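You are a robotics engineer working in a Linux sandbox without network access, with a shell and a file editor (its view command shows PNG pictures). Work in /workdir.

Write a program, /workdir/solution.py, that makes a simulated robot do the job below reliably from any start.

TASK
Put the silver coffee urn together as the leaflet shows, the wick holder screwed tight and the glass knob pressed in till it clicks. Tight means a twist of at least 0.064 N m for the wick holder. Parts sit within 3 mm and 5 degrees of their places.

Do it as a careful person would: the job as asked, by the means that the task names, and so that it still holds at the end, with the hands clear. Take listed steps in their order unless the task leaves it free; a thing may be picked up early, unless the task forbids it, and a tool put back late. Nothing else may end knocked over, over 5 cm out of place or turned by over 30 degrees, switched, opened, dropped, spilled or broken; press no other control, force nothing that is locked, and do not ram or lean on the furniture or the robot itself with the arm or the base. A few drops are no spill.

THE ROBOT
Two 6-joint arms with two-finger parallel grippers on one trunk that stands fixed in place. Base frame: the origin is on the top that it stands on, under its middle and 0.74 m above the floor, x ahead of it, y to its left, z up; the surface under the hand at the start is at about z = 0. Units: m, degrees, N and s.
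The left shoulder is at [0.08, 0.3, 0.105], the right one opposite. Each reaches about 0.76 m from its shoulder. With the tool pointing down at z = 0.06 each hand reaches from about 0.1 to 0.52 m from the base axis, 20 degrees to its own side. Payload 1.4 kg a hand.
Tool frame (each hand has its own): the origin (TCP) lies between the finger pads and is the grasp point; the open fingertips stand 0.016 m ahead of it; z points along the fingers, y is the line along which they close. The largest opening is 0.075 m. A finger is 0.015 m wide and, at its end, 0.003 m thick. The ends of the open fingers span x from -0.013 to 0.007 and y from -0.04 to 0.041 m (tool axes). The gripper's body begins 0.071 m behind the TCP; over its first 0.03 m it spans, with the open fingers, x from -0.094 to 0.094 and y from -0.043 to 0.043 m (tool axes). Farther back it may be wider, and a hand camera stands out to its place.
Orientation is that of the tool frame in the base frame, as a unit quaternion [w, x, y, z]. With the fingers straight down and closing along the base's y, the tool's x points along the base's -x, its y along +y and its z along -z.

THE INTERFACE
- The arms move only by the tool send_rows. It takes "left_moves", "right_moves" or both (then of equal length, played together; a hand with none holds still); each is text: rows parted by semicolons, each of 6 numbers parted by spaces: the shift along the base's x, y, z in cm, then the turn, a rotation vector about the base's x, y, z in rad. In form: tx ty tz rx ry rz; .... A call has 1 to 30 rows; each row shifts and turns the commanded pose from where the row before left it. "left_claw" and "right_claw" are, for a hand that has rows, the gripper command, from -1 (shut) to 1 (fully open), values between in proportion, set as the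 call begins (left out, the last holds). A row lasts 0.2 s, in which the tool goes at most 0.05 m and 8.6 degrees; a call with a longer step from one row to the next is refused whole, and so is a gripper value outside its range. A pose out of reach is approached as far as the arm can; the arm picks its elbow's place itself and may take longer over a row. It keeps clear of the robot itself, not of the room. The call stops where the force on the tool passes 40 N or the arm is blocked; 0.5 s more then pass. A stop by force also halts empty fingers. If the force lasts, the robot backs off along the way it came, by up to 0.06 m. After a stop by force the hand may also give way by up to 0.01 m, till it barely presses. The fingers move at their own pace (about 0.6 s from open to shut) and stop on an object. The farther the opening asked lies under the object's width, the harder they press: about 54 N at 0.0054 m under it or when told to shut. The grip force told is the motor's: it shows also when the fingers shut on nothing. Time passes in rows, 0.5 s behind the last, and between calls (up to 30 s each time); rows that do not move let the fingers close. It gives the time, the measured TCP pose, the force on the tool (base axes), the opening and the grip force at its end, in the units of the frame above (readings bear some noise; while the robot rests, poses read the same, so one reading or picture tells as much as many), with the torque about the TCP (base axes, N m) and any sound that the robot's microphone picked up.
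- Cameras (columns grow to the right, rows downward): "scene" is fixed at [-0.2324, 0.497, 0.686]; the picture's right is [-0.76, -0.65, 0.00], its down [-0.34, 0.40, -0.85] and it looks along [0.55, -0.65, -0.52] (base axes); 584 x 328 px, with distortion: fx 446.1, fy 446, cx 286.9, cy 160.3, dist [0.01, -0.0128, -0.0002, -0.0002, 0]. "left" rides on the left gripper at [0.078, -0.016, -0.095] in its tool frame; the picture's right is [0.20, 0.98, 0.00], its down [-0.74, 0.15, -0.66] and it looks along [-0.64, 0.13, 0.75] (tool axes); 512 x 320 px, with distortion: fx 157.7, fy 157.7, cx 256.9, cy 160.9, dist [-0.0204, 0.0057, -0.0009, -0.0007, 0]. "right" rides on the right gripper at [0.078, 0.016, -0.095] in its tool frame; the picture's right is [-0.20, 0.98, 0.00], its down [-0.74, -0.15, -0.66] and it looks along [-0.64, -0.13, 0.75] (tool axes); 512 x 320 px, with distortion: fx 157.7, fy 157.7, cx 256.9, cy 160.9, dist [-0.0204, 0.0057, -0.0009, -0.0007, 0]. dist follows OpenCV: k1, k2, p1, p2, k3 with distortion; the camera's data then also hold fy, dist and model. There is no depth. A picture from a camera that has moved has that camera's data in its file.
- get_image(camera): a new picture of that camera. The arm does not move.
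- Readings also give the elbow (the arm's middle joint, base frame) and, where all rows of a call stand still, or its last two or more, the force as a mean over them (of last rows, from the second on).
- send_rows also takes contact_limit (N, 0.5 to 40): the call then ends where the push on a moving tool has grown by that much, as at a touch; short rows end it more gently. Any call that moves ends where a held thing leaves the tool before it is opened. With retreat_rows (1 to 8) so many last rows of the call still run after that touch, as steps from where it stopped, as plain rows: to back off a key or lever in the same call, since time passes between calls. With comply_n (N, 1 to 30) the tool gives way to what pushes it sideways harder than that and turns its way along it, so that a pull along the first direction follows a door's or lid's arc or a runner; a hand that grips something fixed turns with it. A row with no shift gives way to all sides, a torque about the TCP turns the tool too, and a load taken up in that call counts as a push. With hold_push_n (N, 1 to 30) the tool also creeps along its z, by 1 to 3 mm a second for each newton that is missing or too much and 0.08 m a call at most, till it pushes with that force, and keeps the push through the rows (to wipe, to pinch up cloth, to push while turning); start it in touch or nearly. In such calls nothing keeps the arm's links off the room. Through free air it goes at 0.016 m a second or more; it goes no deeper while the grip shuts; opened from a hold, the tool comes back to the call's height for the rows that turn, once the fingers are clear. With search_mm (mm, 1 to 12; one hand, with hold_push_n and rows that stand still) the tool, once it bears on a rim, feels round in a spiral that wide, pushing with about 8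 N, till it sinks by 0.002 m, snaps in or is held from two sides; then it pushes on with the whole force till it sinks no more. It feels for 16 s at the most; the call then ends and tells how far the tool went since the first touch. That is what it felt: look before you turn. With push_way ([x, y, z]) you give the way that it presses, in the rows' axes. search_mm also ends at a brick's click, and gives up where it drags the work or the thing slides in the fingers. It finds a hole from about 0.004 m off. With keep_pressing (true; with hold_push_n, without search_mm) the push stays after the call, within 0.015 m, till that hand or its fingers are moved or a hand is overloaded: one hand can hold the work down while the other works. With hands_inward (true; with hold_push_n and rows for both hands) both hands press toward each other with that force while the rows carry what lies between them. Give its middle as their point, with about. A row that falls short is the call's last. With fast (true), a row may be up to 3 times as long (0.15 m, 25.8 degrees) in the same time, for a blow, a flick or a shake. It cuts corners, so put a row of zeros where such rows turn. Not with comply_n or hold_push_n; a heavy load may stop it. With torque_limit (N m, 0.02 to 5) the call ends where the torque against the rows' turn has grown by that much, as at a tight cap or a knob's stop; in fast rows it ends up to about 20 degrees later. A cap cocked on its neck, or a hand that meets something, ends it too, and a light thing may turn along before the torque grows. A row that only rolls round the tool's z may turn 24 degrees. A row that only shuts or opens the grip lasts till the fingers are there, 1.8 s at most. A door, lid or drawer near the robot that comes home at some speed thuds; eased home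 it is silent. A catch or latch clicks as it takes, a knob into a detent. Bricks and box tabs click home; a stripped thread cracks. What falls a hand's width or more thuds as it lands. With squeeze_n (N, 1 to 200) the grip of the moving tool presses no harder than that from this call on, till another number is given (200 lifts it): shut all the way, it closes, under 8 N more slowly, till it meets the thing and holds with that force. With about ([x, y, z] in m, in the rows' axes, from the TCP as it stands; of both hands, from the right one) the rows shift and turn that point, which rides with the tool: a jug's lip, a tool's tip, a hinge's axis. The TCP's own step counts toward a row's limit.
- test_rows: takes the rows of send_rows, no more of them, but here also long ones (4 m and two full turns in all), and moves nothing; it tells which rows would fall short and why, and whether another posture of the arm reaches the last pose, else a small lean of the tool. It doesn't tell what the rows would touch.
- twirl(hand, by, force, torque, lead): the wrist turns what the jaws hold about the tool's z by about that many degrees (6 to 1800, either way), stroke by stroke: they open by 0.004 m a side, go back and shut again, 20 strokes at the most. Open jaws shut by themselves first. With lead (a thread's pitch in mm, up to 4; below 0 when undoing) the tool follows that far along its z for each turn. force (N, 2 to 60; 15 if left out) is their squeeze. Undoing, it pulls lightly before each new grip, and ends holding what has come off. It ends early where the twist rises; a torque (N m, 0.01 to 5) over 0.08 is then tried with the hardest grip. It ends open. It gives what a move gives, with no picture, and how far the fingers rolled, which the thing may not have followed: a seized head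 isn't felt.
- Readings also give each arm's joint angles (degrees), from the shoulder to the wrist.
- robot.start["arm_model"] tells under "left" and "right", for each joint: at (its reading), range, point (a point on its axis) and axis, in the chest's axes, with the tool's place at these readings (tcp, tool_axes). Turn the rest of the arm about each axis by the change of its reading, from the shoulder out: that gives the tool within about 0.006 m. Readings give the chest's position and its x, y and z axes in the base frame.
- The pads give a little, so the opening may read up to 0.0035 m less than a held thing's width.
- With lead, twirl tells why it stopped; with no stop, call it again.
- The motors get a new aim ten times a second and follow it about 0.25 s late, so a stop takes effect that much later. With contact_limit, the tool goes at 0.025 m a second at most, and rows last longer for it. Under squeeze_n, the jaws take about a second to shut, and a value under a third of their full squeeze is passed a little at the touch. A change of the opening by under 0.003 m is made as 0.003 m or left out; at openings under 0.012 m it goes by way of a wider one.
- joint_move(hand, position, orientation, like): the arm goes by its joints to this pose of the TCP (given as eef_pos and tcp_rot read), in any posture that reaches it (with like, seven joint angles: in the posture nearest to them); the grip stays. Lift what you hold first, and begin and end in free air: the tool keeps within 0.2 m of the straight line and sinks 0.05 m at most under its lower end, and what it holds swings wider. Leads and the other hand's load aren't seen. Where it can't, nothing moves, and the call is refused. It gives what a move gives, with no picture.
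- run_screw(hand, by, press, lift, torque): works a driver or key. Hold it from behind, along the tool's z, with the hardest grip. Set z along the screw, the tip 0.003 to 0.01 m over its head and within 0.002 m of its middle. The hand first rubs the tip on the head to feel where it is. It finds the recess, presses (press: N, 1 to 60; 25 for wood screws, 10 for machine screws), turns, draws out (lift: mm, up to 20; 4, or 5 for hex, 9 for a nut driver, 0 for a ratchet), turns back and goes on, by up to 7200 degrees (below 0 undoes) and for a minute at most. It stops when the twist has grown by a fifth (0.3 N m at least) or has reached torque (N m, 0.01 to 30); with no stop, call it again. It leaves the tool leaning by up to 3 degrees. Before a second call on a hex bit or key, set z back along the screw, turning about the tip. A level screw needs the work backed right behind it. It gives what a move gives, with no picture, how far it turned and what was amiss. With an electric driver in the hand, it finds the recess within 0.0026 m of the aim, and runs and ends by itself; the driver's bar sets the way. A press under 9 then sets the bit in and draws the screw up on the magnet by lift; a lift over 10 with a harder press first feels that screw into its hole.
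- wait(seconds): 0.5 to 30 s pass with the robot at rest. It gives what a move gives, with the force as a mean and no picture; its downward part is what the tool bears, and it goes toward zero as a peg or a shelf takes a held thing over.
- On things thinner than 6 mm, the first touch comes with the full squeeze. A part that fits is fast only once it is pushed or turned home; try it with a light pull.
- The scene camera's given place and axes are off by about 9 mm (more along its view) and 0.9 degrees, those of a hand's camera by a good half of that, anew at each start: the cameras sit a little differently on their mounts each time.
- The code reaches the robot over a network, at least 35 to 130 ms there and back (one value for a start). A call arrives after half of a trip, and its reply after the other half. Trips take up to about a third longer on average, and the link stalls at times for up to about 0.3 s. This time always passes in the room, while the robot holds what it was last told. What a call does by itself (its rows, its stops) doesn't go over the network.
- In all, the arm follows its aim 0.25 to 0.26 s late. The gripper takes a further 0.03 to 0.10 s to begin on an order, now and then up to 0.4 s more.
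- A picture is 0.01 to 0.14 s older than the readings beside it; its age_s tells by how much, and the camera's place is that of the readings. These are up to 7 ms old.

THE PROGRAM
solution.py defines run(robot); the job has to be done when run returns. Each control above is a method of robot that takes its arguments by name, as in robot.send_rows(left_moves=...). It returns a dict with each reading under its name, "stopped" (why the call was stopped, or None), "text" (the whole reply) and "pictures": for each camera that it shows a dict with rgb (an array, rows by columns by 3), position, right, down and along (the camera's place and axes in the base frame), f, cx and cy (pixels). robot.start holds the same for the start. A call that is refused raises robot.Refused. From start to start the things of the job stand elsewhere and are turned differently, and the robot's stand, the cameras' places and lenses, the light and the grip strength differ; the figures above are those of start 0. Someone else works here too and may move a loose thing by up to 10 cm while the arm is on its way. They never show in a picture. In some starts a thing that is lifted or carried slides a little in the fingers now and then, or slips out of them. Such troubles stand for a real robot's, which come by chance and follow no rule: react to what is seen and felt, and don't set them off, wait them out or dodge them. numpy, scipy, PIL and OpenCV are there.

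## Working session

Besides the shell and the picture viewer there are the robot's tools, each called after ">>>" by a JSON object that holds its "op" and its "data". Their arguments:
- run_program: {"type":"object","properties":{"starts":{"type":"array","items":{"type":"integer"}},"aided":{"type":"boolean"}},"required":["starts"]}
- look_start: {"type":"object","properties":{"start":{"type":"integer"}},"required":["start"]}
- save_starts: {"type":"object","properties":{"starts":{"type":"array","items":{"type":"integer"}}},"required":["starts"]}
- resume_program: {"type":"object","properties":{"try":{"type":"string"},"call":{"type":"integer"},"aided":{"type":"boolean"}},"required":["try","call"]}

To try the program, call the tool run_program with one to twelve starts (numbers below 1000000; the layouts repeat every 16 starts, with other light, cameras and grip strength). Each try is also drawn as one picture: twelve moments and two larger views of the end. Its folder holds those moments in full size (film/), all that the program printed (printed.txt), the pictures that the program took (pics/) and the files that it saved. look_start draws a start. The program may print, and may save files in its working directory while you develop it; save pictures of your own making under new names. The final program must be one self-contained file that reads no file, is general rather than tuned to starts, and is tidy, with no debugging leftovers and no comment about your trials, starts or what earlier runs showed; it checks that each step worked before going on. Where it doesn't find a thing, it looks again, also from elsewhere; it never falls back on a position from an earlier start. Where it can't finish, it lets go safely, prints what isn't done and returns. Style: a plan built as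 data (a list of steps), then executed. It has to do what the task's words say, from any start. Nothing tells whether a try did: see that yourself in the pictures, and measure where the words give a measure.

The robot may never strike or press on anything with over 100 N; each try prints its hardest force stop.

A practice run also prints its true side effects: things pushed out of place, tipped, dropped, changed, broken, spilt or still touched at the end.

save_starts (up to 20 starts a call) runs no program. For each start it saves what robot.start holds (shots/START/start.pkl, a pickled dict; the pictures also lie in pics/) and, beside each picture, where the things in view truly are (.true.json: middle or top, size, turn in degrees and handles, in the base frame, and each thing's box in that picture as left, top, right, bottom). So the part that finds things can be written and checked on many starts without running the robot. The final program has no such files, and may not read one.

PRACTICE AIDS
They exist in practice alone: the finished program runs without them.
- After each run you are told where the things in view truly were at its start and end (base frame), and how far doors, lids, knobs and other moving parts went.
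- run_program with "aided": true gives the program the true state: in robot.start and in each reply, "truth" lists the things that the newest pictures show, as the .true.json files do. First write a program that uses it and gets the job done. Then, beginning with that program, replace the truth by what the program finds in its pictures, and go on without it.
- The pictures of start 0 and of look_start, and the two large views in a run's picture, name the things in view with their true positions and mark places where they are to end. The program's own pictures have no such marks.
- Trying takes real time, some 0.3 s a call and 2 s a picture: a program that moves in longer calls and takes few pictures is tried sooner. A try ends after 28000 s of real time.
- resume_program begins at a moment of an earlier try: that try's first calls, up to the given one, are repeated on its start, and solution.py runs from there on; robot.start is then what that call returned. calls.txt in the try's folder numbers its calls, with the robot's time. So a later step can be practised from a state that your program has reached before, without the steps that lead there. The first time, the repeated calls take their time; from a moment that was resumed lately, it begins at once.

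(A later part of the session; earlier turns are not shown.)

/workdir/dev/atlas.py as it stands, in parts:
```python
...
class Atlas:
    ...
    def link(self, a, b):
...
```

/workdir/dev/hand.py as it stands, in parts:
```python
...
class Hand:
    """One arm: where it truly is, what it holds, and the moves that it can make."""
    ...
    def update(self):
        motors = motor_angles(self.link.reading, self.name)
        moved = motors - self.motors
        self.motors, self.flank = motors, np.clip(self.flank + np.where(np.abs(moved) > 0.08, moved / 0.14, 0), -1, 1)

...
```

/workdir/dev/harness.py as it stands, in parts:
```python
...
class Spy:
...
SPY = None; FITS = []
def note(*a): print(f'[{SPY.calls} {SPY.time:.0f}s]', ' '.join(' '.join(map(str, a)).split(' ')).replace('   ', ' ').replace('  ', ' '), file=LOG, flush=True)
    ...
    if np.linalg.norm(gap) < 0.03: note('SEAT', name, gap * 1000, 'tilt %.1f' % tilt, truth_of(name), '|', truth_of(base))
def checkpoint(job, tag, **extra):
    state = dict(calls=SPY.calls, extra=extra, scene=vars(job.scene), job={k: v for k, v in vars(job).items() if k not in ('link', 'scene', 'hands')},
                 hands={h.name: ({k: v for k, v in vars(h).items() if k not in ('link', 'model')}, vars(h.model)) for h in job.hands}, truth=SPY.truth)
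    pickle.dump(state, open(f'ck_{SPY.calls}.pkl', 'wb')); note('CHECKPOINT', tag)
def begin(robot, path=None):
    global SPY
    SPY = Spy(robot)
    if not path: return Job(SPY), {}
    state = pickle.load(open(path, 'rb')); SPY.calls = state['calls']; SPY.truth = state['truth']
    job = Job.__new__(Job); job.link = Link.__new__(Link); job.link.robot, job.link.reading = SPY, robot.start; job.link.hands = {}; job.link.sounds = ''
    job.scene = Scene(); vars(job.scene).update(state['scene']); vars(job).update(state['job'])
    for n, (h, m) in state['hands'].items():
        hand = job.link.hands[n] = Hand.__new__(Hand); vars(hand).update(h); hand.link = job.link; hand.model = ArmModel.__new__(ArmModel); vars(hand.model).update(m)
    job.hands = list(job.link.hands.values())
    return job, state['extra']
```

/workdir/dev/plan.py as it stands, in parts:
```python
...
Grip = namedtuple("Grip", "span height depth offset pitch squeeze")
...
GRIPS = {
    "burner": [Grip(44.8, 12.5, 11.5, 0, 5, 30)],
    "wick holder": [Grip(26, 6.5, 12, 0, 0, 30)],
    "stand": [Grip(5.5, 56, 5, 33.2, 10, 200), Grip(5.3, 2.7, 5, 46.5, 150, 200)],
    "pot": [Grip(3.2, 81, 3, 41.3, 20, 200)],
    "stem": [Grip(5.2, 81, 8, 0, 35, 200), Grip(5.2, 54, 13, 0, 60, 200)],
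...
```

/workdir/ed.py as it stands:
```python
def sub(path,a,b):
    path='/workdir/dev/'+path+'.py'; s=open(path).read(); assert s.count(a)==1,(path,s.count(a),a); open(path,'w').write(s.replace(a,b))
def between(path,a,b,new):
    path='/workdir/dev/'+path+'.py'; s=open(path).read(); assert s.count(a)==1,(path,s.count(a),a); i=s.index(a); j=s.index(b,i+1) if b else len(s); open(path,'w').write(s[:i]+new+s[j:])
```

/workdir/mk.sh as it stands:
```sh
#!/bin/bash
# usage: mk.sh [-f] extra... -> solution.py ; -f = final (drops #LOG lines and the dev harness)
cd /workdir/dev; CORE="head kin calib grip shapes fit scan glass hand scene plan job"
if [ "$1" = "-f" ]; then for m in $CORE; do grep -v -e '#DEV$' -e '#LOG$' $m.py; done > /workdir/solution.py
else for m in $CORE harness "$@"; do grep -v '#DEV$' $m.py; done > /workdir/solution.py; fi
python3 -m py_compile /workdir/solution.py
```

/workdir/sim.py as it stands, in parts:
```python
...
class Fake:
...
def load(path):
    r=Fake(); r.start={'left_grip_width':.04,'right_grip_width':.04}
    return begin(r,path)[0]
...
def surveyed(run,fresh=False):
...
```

>>> {"op": "run_program", "data": {"starts": [64,70,76,77,67,69,73,74], "aided": true}}

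```text
start 64: the program ran to its end; ended at 78 s after 82 calls; force stops 0; side effects: none; picture: runs/022_start64/film.png
truly, at the start (base frame, m): urn plinth middle [0.275, -0.305, 0.007], turned -84.0 degrees; spirit burner middle [0.354, -0.181, 0.023], turned 178.0 degrees; urn stand middle [0.229, -0.038, 0.039], turned -82.0 degrees; urn pot middle [0.338, -0.06, 0.052], turned -172.0 degrees; pump stem middle [0.317, -0.656, 0.053], turned 57.0 degrees; coffee basket middle [0.206, -0.429, 0.024], turned -108.0 degrees; spreader plate middle [0.196, -0.568, 0.014], turned -47.0 degrees; urn lid middle [0.355, -0.485, 0.025], turned -90.0 degrees; wick holder middle [0.286, -0.202, 0.019], turned -72.0 degrees; glass knob middle [0.291, -0.571, 0.022], turned 28.0 degrees; red napkin middle [0.315, 0.264, 0.022], its own corners [[0.302, 0.245, 0.001], [0.382, 0.198, 0.009], [0.361, 0.274, 0.041], [0.213, 0.362, 0.001]], 22% lying open; gallery rail middle [0.57, 0.316, 0.021], turned 0.0 degrees; gallery rail middle [0.57, 0.273, 0.021], turned 0.0 degrees; gallery rail middle [0.57, 0.359, 0.021], turned 0.0 degrees; gallery rail middle [0.57, 0.23, 0.021], turned 0.0 degrees; basket board middle [0.305, -0.545, 0.004], turned -90.0 degrees
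truly, at the end (base frame, m): urn plinth middle [0.275, -0.305, 0.007], turned -84.0 degrees; spirit burner middle [0.354, -0.181, 0.023], turned 178.0 degrees; urn stand middle [0.229, -0.038, 0.039], turned -82.0 degrees; urn pot middle [0.338, -0.06, 0.052], turned -172.0 degrees; pump stem middle [0.317, -0.656, 0.053], turned 57.0 degrees; coffee basket middle [0.206, -0.429, 0.024], turned -108.0 degrees; spreader plate middle [0.196, -0.568, 0.014], turned -47.0 degrees; urn lid middle [0.355, -0.485, 0.025], turned -90.0 degrees; wick holder middle [0.286, -0.202, 0.019], turned -72.0 degrees; glass knob middle [0.291, -0.571, 0.022], turned 28.0 degrees; red napkin middle [0.315, 0.264, 0.022], its own corners [[0.302, 0.245, 0.001], [0.382, 0.198, 0.009], [0.361, 0.274, 0.041], [0.213, 0.362, 0.001]], 22% lying open; basket board middle [0.305, -0.545, 0.004], turned -90.0 degrees; pot board middle [0.286, -0.088, 0.004], turned -82.0 degrees; urn leaflet middle [0.582, -0.316, 0.133], turned -91.0 degrees; gallery rail middle [0.57, 0.359, 0.021], turned 0.0 degrees; gallery rail middle [0.57, 0.316, 0.021], turned 0.0 degrees

start 70: the program ran to its end; ended at 70 s after 76 calls; force stops 0; side effects: none; picture: runs/022_start70/film.png
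truly, at the start (base frame, m): urn plinth middle [0.286, 0.085, 0.007], turned 18.0 degrees; spirit burner middle [0.224, 0.217, 0.023], turned -178.0 degrees; urn stand middle [0.252, 0.369, 0.039], turned -89.0 degrees; urn pot middle [0.358, 0.334, 0.052], turned -179.0 degrees; pump stem middle [0.329, -0.22, 0.053], turned 47.0 degrees; coffee basket middle [0.248, -0.042, 0.024], turned 97.0 degrees; spreader plate middle [0.228, -0.23, 0.015], turned -154.0 degrees; urn lid middle [0.355, -0.085, 0.025], turned -90.0 degrees; wick holder middle [0.309, 0.234, 0.019], turned -89.0 degrees; glass knob middle [0.43, -0.177, 0.014], turned -91.0 degrees; pot board middle [0.303, 0.312, 0.004], turned -89.0 degrees; folded t-shirt middle [0.565, -0.36, 0.031], turned 91.0 degrees; folded t-shirt middle [0.555, -0.364, 0.01], turned 89.0 degrees; basket board middle [0.305, -0.145, 0.004], turned -90.0 degrees; sailboat t-shirt middle [0.296, -0.497, 0.032], its own corners (two of the hem, then the upper outer ends) [[0.3, -0.576, 0.001], [0.292, -0.504, 0.001], [0.394, -0.448, 0.001], [0.219, -0.552, 0.001]], the middle of its top edge [0.318, -0.413, 0.005], 21% lying open; napkin holder middle [0.558, 0.47, 0.011], turned -90.0 degrees
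truly, at the end (base frame, m): urn plinth middle [0.286, 0.085, 0.007], turned 18.0 degrees; spirit burner middle [0.224, 0.217, 0.023], turned -178.0 degrees; urn stand middle [0.252, 0.369, 0.039], turned -89.0 degrees; urn pot middle [0.358, 0.334, 0.052], turned -179.0 degrees; pump stem middle [0.329, -0.22, 0.053], turned 47.0 degrees; coffee basket middle [0.248, -0.042, 0.024], turned 97.0 degrees; spreader plate middle [0.228, -0.23, 0.015], turned -154.0 degrees; urn lid middle [0.355, -0.085, 0.025], turned -90.0 degrees; wick holder middle [0.309, 0.234, 0.019], turned -89.0 degrees; glass knob middle [0.43, -0.177, 0.014], turned -91.0 degrees; pot board middle [0.303, 0.312, 0.004], turned -89.0 degrees; sailboat t-shirt middle [0.296, -0.497, 0.032], its own corners (two of the hem, then the upper outer ends) [[0.3, -0.576, 0.001], [0.292, -0.504, 0.001], [0.394, -0.448, 0.001], [0.219, -0.552, 0.001]], the middle of its top edge [0.318, -0.413, 0.005], 21% lying open; basket board middle [0.305, -0.145, 0.004], turned -90.0 degrees; red napkin middle [0.315, 0.664, 0.022], its own corners [[0.302, 0.645, 0.001], [0.382, 0.598, 0.009], [0.361, 0.674, 0.041], [0.213, 0.762, 0.001]], 22% lying open; folded t-shirt middle [0.565, -0.36, 0.031], turned 91.0 degrees; folded t-shirt middle [0.555, -0.364, 0.01], turned 89.0 degrees

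start 76: the program ran to its end; ended at 69 s after 76 calls; force stops 0; side effects: none; picture: runs/022_start76/film.png
truly, at the start (base frame, m): urn plinth middle [0.232, 0.083, 0.007], turned -75.0 degrees; spirit burner middle [0.221, 0.216, 0.023], turned -171.0 degrees; urn stand middle [0.214, 0.387, 0.039], turned -77.0 degrees; urn pot middle [0.325, 0.375, 0.052], turned -167.0 degrees; pump stem middle [0.37, -0.23, 0.053], turned -90.0 degrees; coffee basket middle [0.245, -0.07, 0.024], turned -90.0 degrees; spreader plate middle [0.196, -0.174, 0.014], turned -172.0 degrees; urn lid middle [0.349, -0.13, 0.025], turned -180.0 degrees; wick holder middle [0.288, 0.233, 0.019], turned 113.0 degrees; glass knob middle [0.127, -0.226, 0.014], turned -125.0 degrees; pot board middle [0.276, 0.341, 0.004], turned -77.0 degrees; folded t-shirt middle [0.565, -0.36, 0.031], turned 91.0 degrees; folded t-shirt middle [0.555, -0.364, 0.01], turned 89.0 degrees; basket board middle [0.305, -0.145, 0.004], turned -90.0 degrees; sailboat t-shirt middle [0.296, -0.497, 0.032], its own corners (two of the hem, then the upper outer ends) [[0.3, -0.576, 0.001], [0.292, -0.504, 0.001], [0.394, -0.448, 0.001], [0.219, -0.552, 0.001]], the middle of its top edge [0.318, -0.413, 0.005], 21% lying open; napkin holder middle [0.558, 0.47, 0.011], turned -90.0 degrees
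truly, at the end (base frame, m): urn plinth middle [0.232, 0.083, 0.007], turned -75.0 degrees; spirit burner middle [0.221, 0.216, 0.023], turned -171.0 degrees; urn stand middle [0.214, 0.387, 0.039], turned -77.0 degrees; urn pot middle [0.325, 0.375, 0.052], turned -167.0 degrees; pump stem middle [0.37, -0.23, 0.053], turned -90.0 degrees; coffee basket middle [0.245, -0.07, 0.024], turned -90.0 degrees; urn lid middle [0.349, -0.13, 0.025], turned -180.0 degrees; wick holder middle [0.288, 0.233, 0.019], turned 113.0 degrees; pot board middle [0.276, 0.341, 0.004], turned -77.0 degrees; sailboat t-shirt middle [0.296, -0.497, 0.032], its own corners (two of the hem, then the upper outer ends) [[0.3, -0.576, 0.001], [0.292, -0.504, 0.001], [0.394, -0.448, 0.001], [0.219, -0.552, 0.001]], the middle of its top edge [0.318, -0.413, 0.005], 21% lying open; basket board middle [0.305, -0.145, 0.004], turned -90.0 degrees; red napkin middle [0.315, 0.664, 0.022], its own corners [[0.302, 0.645, 0.001], [0.382, 0.598, 0.009], [0.361, 0.674, 0.041], [0.213, 0.762, 0.001]], 22% lying open; folded t-shirt middle [0.565, -0.36, 0.031], turned 91.0 degrees; folded t-shirt middle [0.555, -0.364, 0.01], turned 89.0 degrees; napkin holder middle [0.558, 0.47, 0.011], turned -90.0 degrees; urn leaflet middle [0.531, 0.038, 0.133], turned -91.0 degrees

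start 77: the program ran to its end; ended at 71 s after 76 calls; force stops 0; side effects: none; picture: runs/022_start77/film.png
truly, at the start (base frame, m): urn plinth middle [0.268, 0.09, 0.007], turned -8.0 degrees; urn stand middle [0.205, 0.373, 0.039], turned -90.0 degrees; urn pot middle [0.31, 0.336, 0.052], turned -180.0 degrees; pump stem middle [0.167, -0.126, 0.053], turned -9.0 degrees; coffee basket middle [0.162, -0.051, 0.024], turned -63.0 degrees; spreader plate middle [0.144, -0.22, 0.014], turned -10.0 degrees; urn lid middle [0.276, -0.147, 0.025], turned 95.0 degrees; wick holder middle [0.298, 0.243, 0.019], turned -64.0 degrees; glass knob middle [0.272, -0.23, 0.022], turned -38.0 degrees; folded t-shirt middle [0.515, -0.36, 0.031], turned 91.0 degrees; folded t-shirt middle [0.505, -0.364, 0.01], turned 89.0 degrees; pot board middle [0.255, 0.315, 0.004], turned -90.0 degrees; napkin holder middle [0.508, 0.47, 0.011], turned -90.0 degrees; basket board middle [0.251, -0.154, 0.004], turned -88.0 degrees; sailboat t-shirt middle [0.246, -0.497, 0.032], its own corners (two of the hem, then the upper outer ends) [[0.25, -0.576, 0.001], [0.242, -0.504, 0.001], [0.344, -0.448, 0.001], [0.169, -0.552, 0.001]], the middle of its top edge [0.268, -0.413, 0.005], 21% lying open; urn leaflet middle [0.513, -0.003, 0.133], turned -99.0 degrees
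truly, at the end (base frame, m): urn plinth middle [0.268, 0.09, 0.007], turned -8.0 degrees; urn stand middle [0.205, 0.373, 0.039], turned -90.0 degrees; urn pot middle [0.31, 0.336, 0.052], turned -180.0 degrees; pump stem middle [0.167, -0.126, 0.053], turned -9.0 degrees; coffee basket middle [0.162, -0.051, 0.024], turned -63.0 degrees; spreader plate middle [0.144, -0.22, 0.014], turned -10.0 degrees; urn lid middle [0.276, -0.147, 0.025], turned 95.0 degrees; wick holder middle [0.298, 0.243, 0.019], turned -64.0 degrees; glass knob middle [0.272, -0.23, 0.022], turned -38.0 degrees; pot board middle [0.255, 0.315, 0.004], turned -90.0 degrees; sailboat t-shirt middle [0.246, -0.497, 0.032], its own corners (two of the hem, then the upper outer ends) [[0.25, -0.576, 0.001], [0.242, -0.504, 0.001], [0.344, -0.448, 0.001], [0.169, -0.552, 0.001]], the middle of its top edge [0.268, -0.413, 0.005], 21% lying open; basket board middle [0.251, -0.154, 0.004], turned -88.0 degrees; folded t-shirt middle [0.515, -0.36, 0.031], turned 91.0 degrees; folded t-shirt middle [0.505, -0.364, 0.01], turned 89.0 degrees; napkin holder middle [0.508, 0.47, 0.011], turned -90.0 degrees; red napkin middle [0.265, 0.664, 0.022], its own corners [[0.252, 0.645, 0.001], [0.332, 0.598, 0.009], [0.311, 0.674, 0.041], [0.163, 0.762, 0.001]], 22% lying open

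start 67: the program ran to its end; ended at 73 s after 76 calls; force stops 0; side effects: none; picture: runs/022_start67/film.png
truly, at the start (base frame, m): urn plinth middle [0.262, 0.094, 0.007], turned -22.0 degrees; spirit burner middle [0.229, 0.235, 0.023], turned -18.0 degrees; urn stand middle [0.208, 0.345, 0.039], turned 100.0 degrees; urn pot middle [0.36, 0.336, 0.052], turned -180.0 degrees; pump stem middle [0.37, -0.23, 0.053], turned -90.0 degrees; coffee basket middle [0.249, -0.1, 0.024], turned -81.0 degrees; spreader plate middle [0.253, -0.199, 0.015], turned 14.0 degrees; urn lid middle [0.355, -0.085, 0.025], turned -90.0 degrees; wick holder middle [0.321, 0.216, 0.019], turned -166.0 degrees; glass knob middle [0.328, -0.161, 0.022], turned 34.0 degrees; pot board middle [0.305, 0.315, 0.004], turned -90.0 degrees; folded t-shirt middle [0.565, -0.36, 0.031], turned 91.0 degrees; folded t-shirt middle [0.555, -0.364, 0.01], turned 89.0 degrees; basket board middle [0.305, -0.145, 0.004], turned -90.0 degrees; sailboat t-shirt middle [0.296, -0.497, 0.032], its own corners (two of the hem, then the upper outer ends) [[0.3, -0.576, 0.001], [0.292, -0.504, 0.001], [0.394, -0.448, 0.001], [0.219, -0.552, 0.001]], the middle of its top edge [0.318, -0.413, 0.005], 21% lying open; napkin holder middle [0.558, 0.47, 0.011], turned -90.0 degrees
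truly, at the end (base frame, m): urn plinth middle [0.262, 0.094, 0.007], turned -22.0 degrees; spirit burner middle [0.229, 0.235, 0.023], turned -18.0 degrees; urn stand middle [0.208, 0.345, 0.039], turned 100.0 degrees; urn pot middle [0.36, 0.336, 0.052], turned -180.0 degrees; pump stem middle [0.37, -0.23, 0.053], turned -90.0 degrees; coffee basket middle [0.249, -0.1, 0.024], turned -81.0 degrees; spreader plate middle [0.253, -0.199, 0.015], turned 14.0 degrees; urn lid middle [0.355, -0.085, 0.025], turned -90.0 degrees; wick holder middle [0.321, 0.216, 0.019], turned -166.0 degrees; glass knob middle [0.328, -0.161, 0.022], turned 34.0 degrees; pot board middle [0.305, 0.315, 0.004], turned -90.0 degrees; sailboat t-shirt middle [0.296, -0.497, 0.032], its own corners (two of the hem, then the upper outer ends) [[0.3, -0.576, 0.001], [0.292, -0.504, 0.001], [0.394, -0.448, 0.001], [0.219, -0.552, 0.001]], the middle of its top edge [0.318, -0.413, 0.005], 21% lying open; basket board middle [0.305, -0.145, 0.004], turned -90.0 degrees; red napkin middle [0.315, 0.664, 0.022], its own corners [[0.302, 0.645, 0.001], [0.382, 0.598, 0.009], [0.361, 0.674, 0.041], [0.213, 0.762, 0.001]], 22% lying open; folded t-shirt middle [0.565, -0.36, 0.031], turned 91.0 degrees; folded t-shirt middle [0.555, -0.364, 0.01], turned 89.0 degrees

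start 69: the program ran to its end; ended at 74 s after 76 calls; force stops 0; side effects: none; picture: runs/022_start69/film.png
truly, at the start (base frame, m): urn plinth middle [0.238, 0.077, 0.007], turned 38.0 degrees; urn stand middle [0.201, 0.385, 0.039], turned 110.0 degrees; urn pot middle [0.35, 0.338, 0.052], turned -178.0 degrees; pump stem middle [0.376, -0.194, 0.053], turned -76.0 degrees; coffee basket middle [0.243, -0.078, 0.024], turned -91.0 degrees; spreader plate middle [0.192, -0.164, 0.014], turned -123.0 degrees; urn lid middle [0.353, -0.094, 0.025], turned -91.0 degrees; wick holder middle [0.374, 0.236, 0.019], turned -31.0 degrees; glass knob middle [0.297, -0.217, 0.022], turned 38.0 degrees; pot board middle [0.296, 0.314, 0.004], turned -88.0 degrees; folded t-shirt middle [0.565, -0.36, 0.031], turned 91.0 degrees; basket board middle [0.302, -0.154, 0.004], turned -91.0 degrees; folded t-shirt middle [0.555, -0.364, 0.01], turned 89.0 degrees; sailboat t-shirt middle [0.296, -0.497, 0.032], its own corners (two of the hem, then the upper outer ends) [[0.3, -0.576, 0.001], [0.292, -0.504, 0.001], [0.394, -0.448, 0.001], [0.219, -0.552, 0.001]], the middle of its top edge [0.318, -0.413, 0.005], 21% lying open; napkin holder middle [0.558, 0.47, 0.011], turned -90.0 degrees; urn leaflet middle [0.543, 0.051, 0.133], turned -88.0 degrees
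truly, at the end (base frame, m): urn plinth middle [0.238, 0.077, 0.007], turned 38.0 degrees; urn stand middle [0.201, 0.385, 0.039], turned 110.0 degrees; urn pot middle [0.35, 0.338, 0.052], turned -178.0 degrees; pump stem middle [0.376, -0.194, 0.053], turned -76.0 degrees; coffee basket middle [0.243, -0.078, 0.024], turned -91.0 degrees; spreader plate middle [0.192, -0.164, 0.014], turned -123.0 degrees; urn lid middle [0.353, -0.094, 0.025], turned -91.0 degrees; wick holder middle [0.374, 0.236, 0.019], turned -31.0 degrees; glass knob middle [0.297, -0.217, 0.022], turned 38.0 degrees; pot board middle [0.296, 0.314, 0.004], turned -88.0 degrees; sailboat t-shirt middle [0.296, -0.497, 0.032], its own corners (two of the hem, then the upper outer ends) [[0.3, -0.576, 0.001], [0.292, -0.504, 0.001], [0.394, -0.448, 0.001], [0.219, -0.552, 0.001]], the middle of its top edge [0.318, -0.413, 0.005], 21% lying open; basket board middle [0.302, -0.154, 0.004], turned -91.0 degrees; red napkin middle [0.315, 0.664, 0.022], its own corners [[0.302, 0.645, 0.001], [0.382, 0.598, 0.009], [0.361, 0.674, 0.041], [0.213, 0.762, 0.001]], 22% lying open; folded t-shirt middle [0.565, -0.36, 0.031], turned 91.0 degrees; folded t-shirt middle [0.555, -0.364, 0.01], turned 89.0 degrees; napkin holder middle [0.558, 0.47, 0.011], turned -90.0 degrees

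start 73: the program ran to its end; ended at 73 s after 76 calls; force stops 0; side effects: none; picture: runs/022_start73/film.png
truly, at the start (base frame, m): urn plinth middle [0.221, 0.087, 0.007], turned 144.0 degrees; spirit burner middle [0.248, 0.282, 0.023], turned -19.0 degrees; urn stand middle [0.19, 0.433, 0.036], turned -34.0 degrees; urn pot middle [0.36, 0.336, 0.052], turned -180.0 degrees; pump stem middle [0.328, -0.176, 0.053], turned 2.0 degrees; coffee basket middle [0.194, -0.06, 0.023], turned -46.0 degrees; spreader plate middle [0.337, -0.255, 0.015], turned -39.0 degrees; urn lid middle [0.355, -0.085, 0.025], turned -90.0 degrees; wick holder middle [0.306, 0.206, 0.019], turned 91.0 degrees; glass knob middle [0.258, -0.262, 0.022], turned -178.0 degrees; pot board middle [0.305, 0.315, 0.004], turned -90.0 degrees; folded t-shirt middle [0.565, -0.36, 0.031], turned 91.0 degrees; folded t-shirt middle [0.555, -0.364, 0.01], turned 89.0 degrees; basket board middle [0.305, -0.145, 0.004], turned -90.0 degrees; sailboat t-shirt middle [0.296, -0.497, 0.032], its own corners (two of the hem, then the upper outer ends) [[0.3, -0.576, 0.001], [0.292, -0.504, 0.001], [0.394, -0.448, 0.001], [0.219, -0.552, 0.001]], the middle of its top edge [0.318, -0.413, 0.005], 21% lying open; napkin holder middle [0.558, 0.47, 0.011], turned -90.0 degrees
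truly, at the end (base frame, m): urn plinth middle [0.221, 0.087, 0.007], turned 144.0 degrees; spirit burner middle [0.248, 0.282, 0.023], turned -19.0 degrees; urn stand middle [0.19, 0.433, 0.036], turned -34.0 degrees; urn pot middle [0.36, 0.336, 0.052], turned -180.0 degrees; pump stem middle [0.328, -0.176, 0.053], turned 2.0 degrees; coffee basket middle [0.194, -0.06, 0.023], turned -46.0 degrees; spreader plate middle [0.337, -0.255, 0.015], turned -39.0 degrees; urn lid middle [0.355, -0.085, 0.025], turned -90.0 degrees; wick holder middle [0.306, 0.206, 0.019], turned 91.0 degrees; glass knob middle [0.258, -0.262, 0.022], turned -178.0 degrees; pot board middle [0.305, 0.315, 0.004], turned -90.0 degrees; sailboat t-shirt middle [0.296, -0.497, 0.032], its own corners (two of the hem, then the upper outer ends) [[0.3, -0.576, 0.001], [0.292, -0.504, 0.001], [0.394, -0.448, 0.001], [0.219, -0.552, 0.001]], the middle of its top edge [0.318, -0.413, 0.005], 21% lying open; basket board middle [0.305, -0.145, 0.004], turned -90.0 degrees; red napkin middle [0.315, 0.664, 0.022], its own corners [[0.302, 0.645, 0.001], [0.382, 0.598, 0.009], [0.361, 0.674, 0.041], [0.213, 0.762, 0.001]], 22% lying open; folded t-shirt middle [0.565, -0.36, 0.031], turned 91.0 degrees; folded t-shirt middle [0.555, -0.364, 0.01], turned 89.0 degrees

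start 74: the program ran to its end; ended at 78 s after 82 calls; force stops 0; side effects: none; picture: runs/022_start74/film.png
truly, at the start (base frame, m): urn plinth middle [0.224, -0.343, 0.007], turned 86.0 degrees; spirit burner middle [0.204, -0.154, 0.023], turned -139.0 degrees; urn stand middle [0.22, -0.048, 0.039], turned -83.0 degrees; urn pot middle [0.329, -0.07, 0.052], turned -173.0 degrees; pump stem middle [0.371, -0.654, 0.053], turned 105.0 degrees; coffee basket middle [0.23, -0.479, 0.024], turned 5.0 degrees; spreader plate middle [0.245, -0.567, 0.015], turned -90.0 degrees; urn lid middle [0.346, -0.489, 0.025], turned 115.0 degrees; wick holder middle [0.332, -0.164, 0.019], turned 79.0 degrees; glass knob middle [0.241, -0.645, 0.022], turned -98.0 degrees; red napkin middle [0.315, 0.264, 0.022], its own corners [[0.302, 0.245, 0.001], [0.382, 0.198, 0.009], [0.361, 0.274, 0.041], [0.213, 0.362, 0.001]], 22% lying open; gallery rail middle [0.57, 0.316, 0.021], turned 0.0 degrees; gallery rail middle [0.57, 0.273, 0.021], turned 0.0 degrees; gallery rail middle [0.57, 0.359, 0.021], turned 0.0 degrees; gallery rail middle [0.57, 0.23, 0.021], turned 0.0 degrees; basket board middle [0.305, -0.545, 0.004], turned -90.0 degrees
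truly, at the end (base frame, m): urn plinth middle [0.224, -0.343, 0.007], turned 86.0 degrees; spirit burner middle [0.204, -0.154, 0.023], turned -139.0 degrees; urn stand middle [0.22, -0.048, 0.039], turned -83.0 degrees; urn pot middle [0.329, -0.07, 0.052], turned -173.0 degrees; coffee basket middle [0.23, -0.479, 0.024], turned 5.0 degrees; spreader plate middle [0.245, -0.567, 0.015], turned -90.0 degrees; urn lid middle [0.346, -0.489, 0.025], turned 115.0 degrees; wick holder middle [0.332, -0.164, 0.019], turned 79.0 degrees; glass knob middle [0.241, -0.645, 0.022], turned -98.0 degrees; red napkin middle [0.315, 0.264, 0.022], its own corners [[0.302, 0.245, 0.001], [0.382, 0.198, 0.009], [0.361, 0.274, 0.041], [0.213, 0.362, 0.001]], 22% lying open; basket board middle [0.305, -0.545, 0.004], turned -90.0 degrees; pot board middle [0.277, -0.099, 0.004], turned -83.0 degrees; urn leaflet middle [0.57, -0.313, 0.133], turned -81.0 degrees; gallery rail middle [0.57, 0.359, 0.021], turned 0.0 degrees; gallery rail middle [0.57, 0.316, 0.021], turned 0.0 degrees; gallery rail middle [0.57, 0.273, 0.021], turned 0.0 degrees
```

```bash
cd /workdir && tail -22 runs/022_start67/log.txt | cut -c1-200; tail -2 runs/022_start64/log.txt | cut -c1-200
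```

```text
[76 73s]  plinth [251.6 94.8 6.1] tilt 1.1 true@76 [262. 94. 7.] yaw -22.0 tilt 0
[76 73s]  pot [349.9 321.3 49.7] tilt 0.9 true@76 [360. 336. 52.] yaw -180.0 tilt 0
[76 73s]  stand [197.3 346.1 39. ] tilt 0.7 true@76 [208. 345. 39.] yaw 100.0 tilt 0
[76 73s]  lid [345.8 -84.2 23.4] tilt 1.0 true@76 [355. -85. 25.] yaw -90.0 tilt 0
[76 73s]  basket [239.9 -99.5 23.7] tilt 1.0 true@76 [ 249. -100. 24.] yaw -81.0 tilt 0
[76 73s]  spreader [ 244.1 -198.7 14.4] tilt 0.9 true@76 [ 253. -199. 15.] yaw 14.0 tilt 0
[76 73s]  burner [218.4 235.6 23.1] tilt 1.8 true@76 [229. 235. 23.] yaw -18.0 tilt 0
[76 73s]  stem [ 362. -229.4 53. ] tilt 1.1 true@76 [ 370. -230. 53.] yaw -90.0 tilt 0
[76 73s]  wick holder [310.3 217. 18.2] tilt 1.4 true@76 [321. 216. 19.] yaw -166.0 tilt 0
[76 73s]  knob [ 319.7 -160.3 20.1] tilt 0.0 true@76 [ 328. -161. 22.] yaw 34.0 tilt 0
[76 73s] Traceback (most recent call last):
 File "solution.py", line 2028, in run
 if do_steps(job, PLAN[:-3]): knob_trials(job, 4); checkpoint(job, 'trials'); note('DONE' if do_steps(job, PLAN[-3:]) else '')
  ~~~~~~~~^^^^^^^^^^^^^^^^
 File "solution.py", line 2003, in do_steps
 checkpoint(job, ' '.join(step))
 ~~~~~~~~~~^^^^^^^^^^^^^^^^^^^^^
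 File "solution.py", line 1988, in checkpoint
 pickle.dump(state, open(f'ck_{SPY.calls}.pkl', 'wb')); note('CHECKPOINT', tag)
 ~~~~~~~~~~~^^^^^^^^^^^^^^^^^^^^^^^^^^^^^^^^^^^^^^^^^^
_pickle.PicklingError: Can't pickle <class '<run_path>.Hand'>: import of module '<run_path>' failed

_pickle.PicklingError: Can't pickle <class '<run_path>.Hand'>: import of module '<run_path>' failed
```

```bash
cd /workdir && python3 - <<'EOF'
from ed import *
between('harness','def checkpoint(','def begin(','''def checkpoint(job, tag, **extra):
    state = dict(calls=SPY.calls, extra=extra, scene=vars(job.scene), job={k: v for k, v in vars(job).items() if k not in ('link', 'scene', 'hands', 'busy')}, busy=job.busy.name, sounds=job.link.sounds,
                 hands={h.name: ({k: v for k, v in vars(h).items() if k not in ('link', 'model', 'grip')}, vars(h.model), h.grip and tuple(h.grip)) for h in job.hands}, truth=SPY.truth)
    try: pickle.dump(state, open(f'ck_{SPY.calls}.pkl', 'wb')); note('CHECKPOINT', tag)
    except Exception as e: note('no checkpoint', e)
''')
sub('harness','''    for n, (h, m) in state['hands'].items():
        hand = job.link.hands[n] = Hand.__new__(Hand); vars(hand).update(h);''','''    for n, (h, m, g) in state['hands'].items():
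        hand = job.link.hands[n] = Hand.__new__(Hand); vars(hand).update(h); hand.grip = g and Grip(*g);''')
sub('harness','''    job.hands = list(job.link.hands.values())
''','''    job.hands = list(job.link.hands.values()); job.busy = job.link.hands[state['busy']]; job.link.sounds = state['sounds']
''')
EOF
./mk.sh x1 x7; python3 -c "
from sim import *
job,S=surveyed('runs/021_start43'); os.chdir('/tmp/simcwd'); harness.SPY=Spy(Fake()); job.hands[0].grip=GRIPS['pot'][0]; checkpoint(job,'x'); j=load('ck_0.pkl'); print(j.busy.name,j.hands[0].grip,len(j.scene.poses))"
```

```text
left Grip(span=3.2, height=81, depth=3, offset=41.3, pitch=20, squeeze=200) 10
```

>>> {"op": "run_program", "data": {"starts": [70,76], "aided": true}}

```text
start 70: the program ran to its end; ended at 1266 s after 3130 calls; force stops 0; side effects: none; picture: runs/023_start70/film.png
truly, at the start (base frame, m): urn plinth middle [0.286, 0.085, 0.007], turned 18.0 degrees; spirit burner middle [0.224, 0.217, 0.023], turned -178.0 degrees; urn stand middle [0.252, 0.369, 0.039], turned -89.0 degrees; urn pot middle [0.358, 0.334, 0.052], turned -179.0 degrees; pump stem middle [0.329, -0.22, 0.053], turned 47.0 degrees; coffee basket middle [0.248, -0.042, 0.024], turned 97.0 degrees; spreader plate middle [0.228, -0.23, 0.015], turned -154.0 degrees; urn lid middle [0.355, -0.085, 0.025], turned -90.0 degrees; wick holder middle [0.309, 0.234, 0.019], turned -89.0 degrees; glass knob middle [0.43, -0.177, 0.014], turned -91.0 degrees; pot board middle [0.303, 0.312, 0.004], turned -89.0 degrees; folded t-shirt middle [0.565, -0.36, 0.031], turned 91.0 degrees; folded t-shirt middle [0.555, -0.364, 0.01], turned 89.0 degrees; basket board middle [0.305, -0.145, 0.004],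 turned -90.0 degrees; sailboat t-shirt middle [0.296, -0.497, 0.032], its own corners (two of the hem, then the upper outer ends) [[0.3, -0.576, 0.001], [0.292, -0.504, 0.001], [0.394, -0.448, 0.001], [0.219, -0.552, 0.001]], the middle of its top edge [0.318, -0.413, 0.005], 21% lying open; napkin holder middle [0.558, 0.47, 0.011], turned -90.0 degrees
truly, at the end (base frame, m): urn plinth middle [0.286, 0.085, 0.007], turned 18.0 degrees; spirit burner middle [0.287, 0.084, 0.023], turned -53.0 degrees; urn stand middle [0.287, 0.086, 0.039], turned -144.0 degrees; urn pot middle [0.301, 0.095, 0.107], turned 124.0 degrees; urn lid middle [0.288, 0.086, 0.162], turned -68.0 degrees; wick holder middle [0.287, 0.084, 0.04], turned 20.0 degrees; glass knob middle [0.185, 0.075, 0.014], turned 112.0 degrees; sailboat t-shirt middle [0.296, -0.497, 0.032], its own corners (two of the hem, then the upper outer ends) [[0.3, -0.576, 0.001], [0.292, -0.504, 0.001], [0.394, -0.448, 0.001], [0.219, -0.552, 0.001]], the middle of its top edge [0.318, -0.413, 0.005], 21% lying open; pot board middle [0.303, 0.312, 0.004], turned -89.0 degrees; basket board middle [0.305, -0.145, 0.004], turned -90.0 degrees; folded t-shirt middle [0.565, -0.36, 0.031], turned 91.0 degrees; folded t-shirt middle [0.555, -0.364, 0.01], turned 89.0 degrees; urn leaflet middle [0.565, 0.086, 0.133], turned -88.0 degrees
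the wick holder is tight: 0.14 N m after 1020 degrees
place the knob: the left arm has stopped: out of reach
place the knob: the left arm has stopped: out of reach
place the knob: the left arm has stopped: out of reach
place the knob: the left arm has no clear way
place the knob: the left arm has stopped: out of reach
place the knob: the left arm has stopped: out of reach

start 76: the program ran to its end; ended at 1050 s after 1082 calls; force stops 0; side effects: none; picture: runs/023_start76/film.png
truly, at the start (base frame, m): urn plinth middle [0.232, 0.083, 0.007], turned -75.0 degrees; spirit burner middle [0.221, 0.216, 0.023], turned -171.0 degrees; urn stand middle [0.214, 0.387, 0.039], turned -77.0 degrees; urn pot middle [0.325, 0.375, 0.052], turned -167.0 degrees; pump stem middle [0.37, -0.23, 0.053], turned -90.0 degrees; coffee basket middle [0.245, -0.07, 0.024], turned -90.0 degrees; spreader plate middle [0.196, -0.174, 0.014], turned -172.0 degrees; urn lid middle [0.349, -0.13, 0.025], turned -180.0 degrees; wick holder middle [0.288, 0.233, 0.019], turned 113.0 degrees; glass knob middle [0.127, -0.226, 0.014], turned -125.0 degrees; pot board middle [0.276, 0.341, 0.004], turned -77.0 degrees; folded t-shirt middle [0.565, -0.36, 0.031], turned 91.0 degrees; folded t-shirt middle [0.555, -0.364, 0.01], turned 89.0 degrees; basket board middle [0.305, -0.145, 0.004], turned -90.0 degrees; sailboat t-shirt middle [0.296, -0.497, 0.032], its own corners (two of the hem, then the upper outer ends) [[0.3, -0.576, 0.001], [0.292, -0.504, 0.001], [0.394, -0.448, 0.001], [0.219, -0.552, 0.001]], the middle of its top edge [0.318, -0.413, 0.005], 21% lying open; napkin holder middle [0.558, 0.47, 0.011], turned -90.0 degrees
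truly, at the end (base frame, m): urn plinth middle [0.232, 0.083, 0.007], turned -75.0 degrees; spirit burner middle [0.231, 0.083, 0.023], turned 125.0 degrees; urn stand middle [0.232, 0.083, 0.039], turned -149.0 degrees; urn pot middle [0.245, 0.092, 0.107], turned 126.0 degrees; pump stem middle [0.232, 0.083, 0.112], turned -33.0 degrees; coffee basket middle [0.233, 0.083, 0.125], turned -86.0 degrees; spreader plate middle [0.233, 0.083, 0.148], turned 169.0 degrees; urn lid middle [0.231, 0.082, 0.162], turned -148.0 degrees; glass knob middle [0.231, 0.082, 0.186], turned -128.0 degrees; pot board middle [0.276, 0.341, 0.004], turned -77.0 degrees; sailboat t-shirt middle [0.296, -0.497, 0.032], its own corners (two of the hem, then the upper outer ends) [[0.3, -0.576, 0.001], [0.292, -0.504, 0.001], [0.394, -0.448, 0.001], [0.219, -0.552, 0.001]], the middle of its top edge [0.318, -0.413, 0.005], 21% lying open; basket board middle [0.305, -0.145, 0.004], turned -90.0 degrees; red napkin middle [0.315, 0.664, 0.022], its own corners [[0.302, 0.645, 0.001], [0.382, 0.598, 0.009], [0.361, 0.674, 0.041], [0.213, 0.762, 0.001]], 22% lying open; folded t-shirt middle [0.565, -0.36, 0.031], turned 91.0 degrees; folded t-shirt middle [0.555, -0.364, 0.01], turned 89.0 degrees; napkin holder middle [0.558, 0.47, 0.011], turned -90.0 degrees
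the wick holder is tight: 0.14 N m after 800 degrees
the knob has clicked in at about 16 N
```

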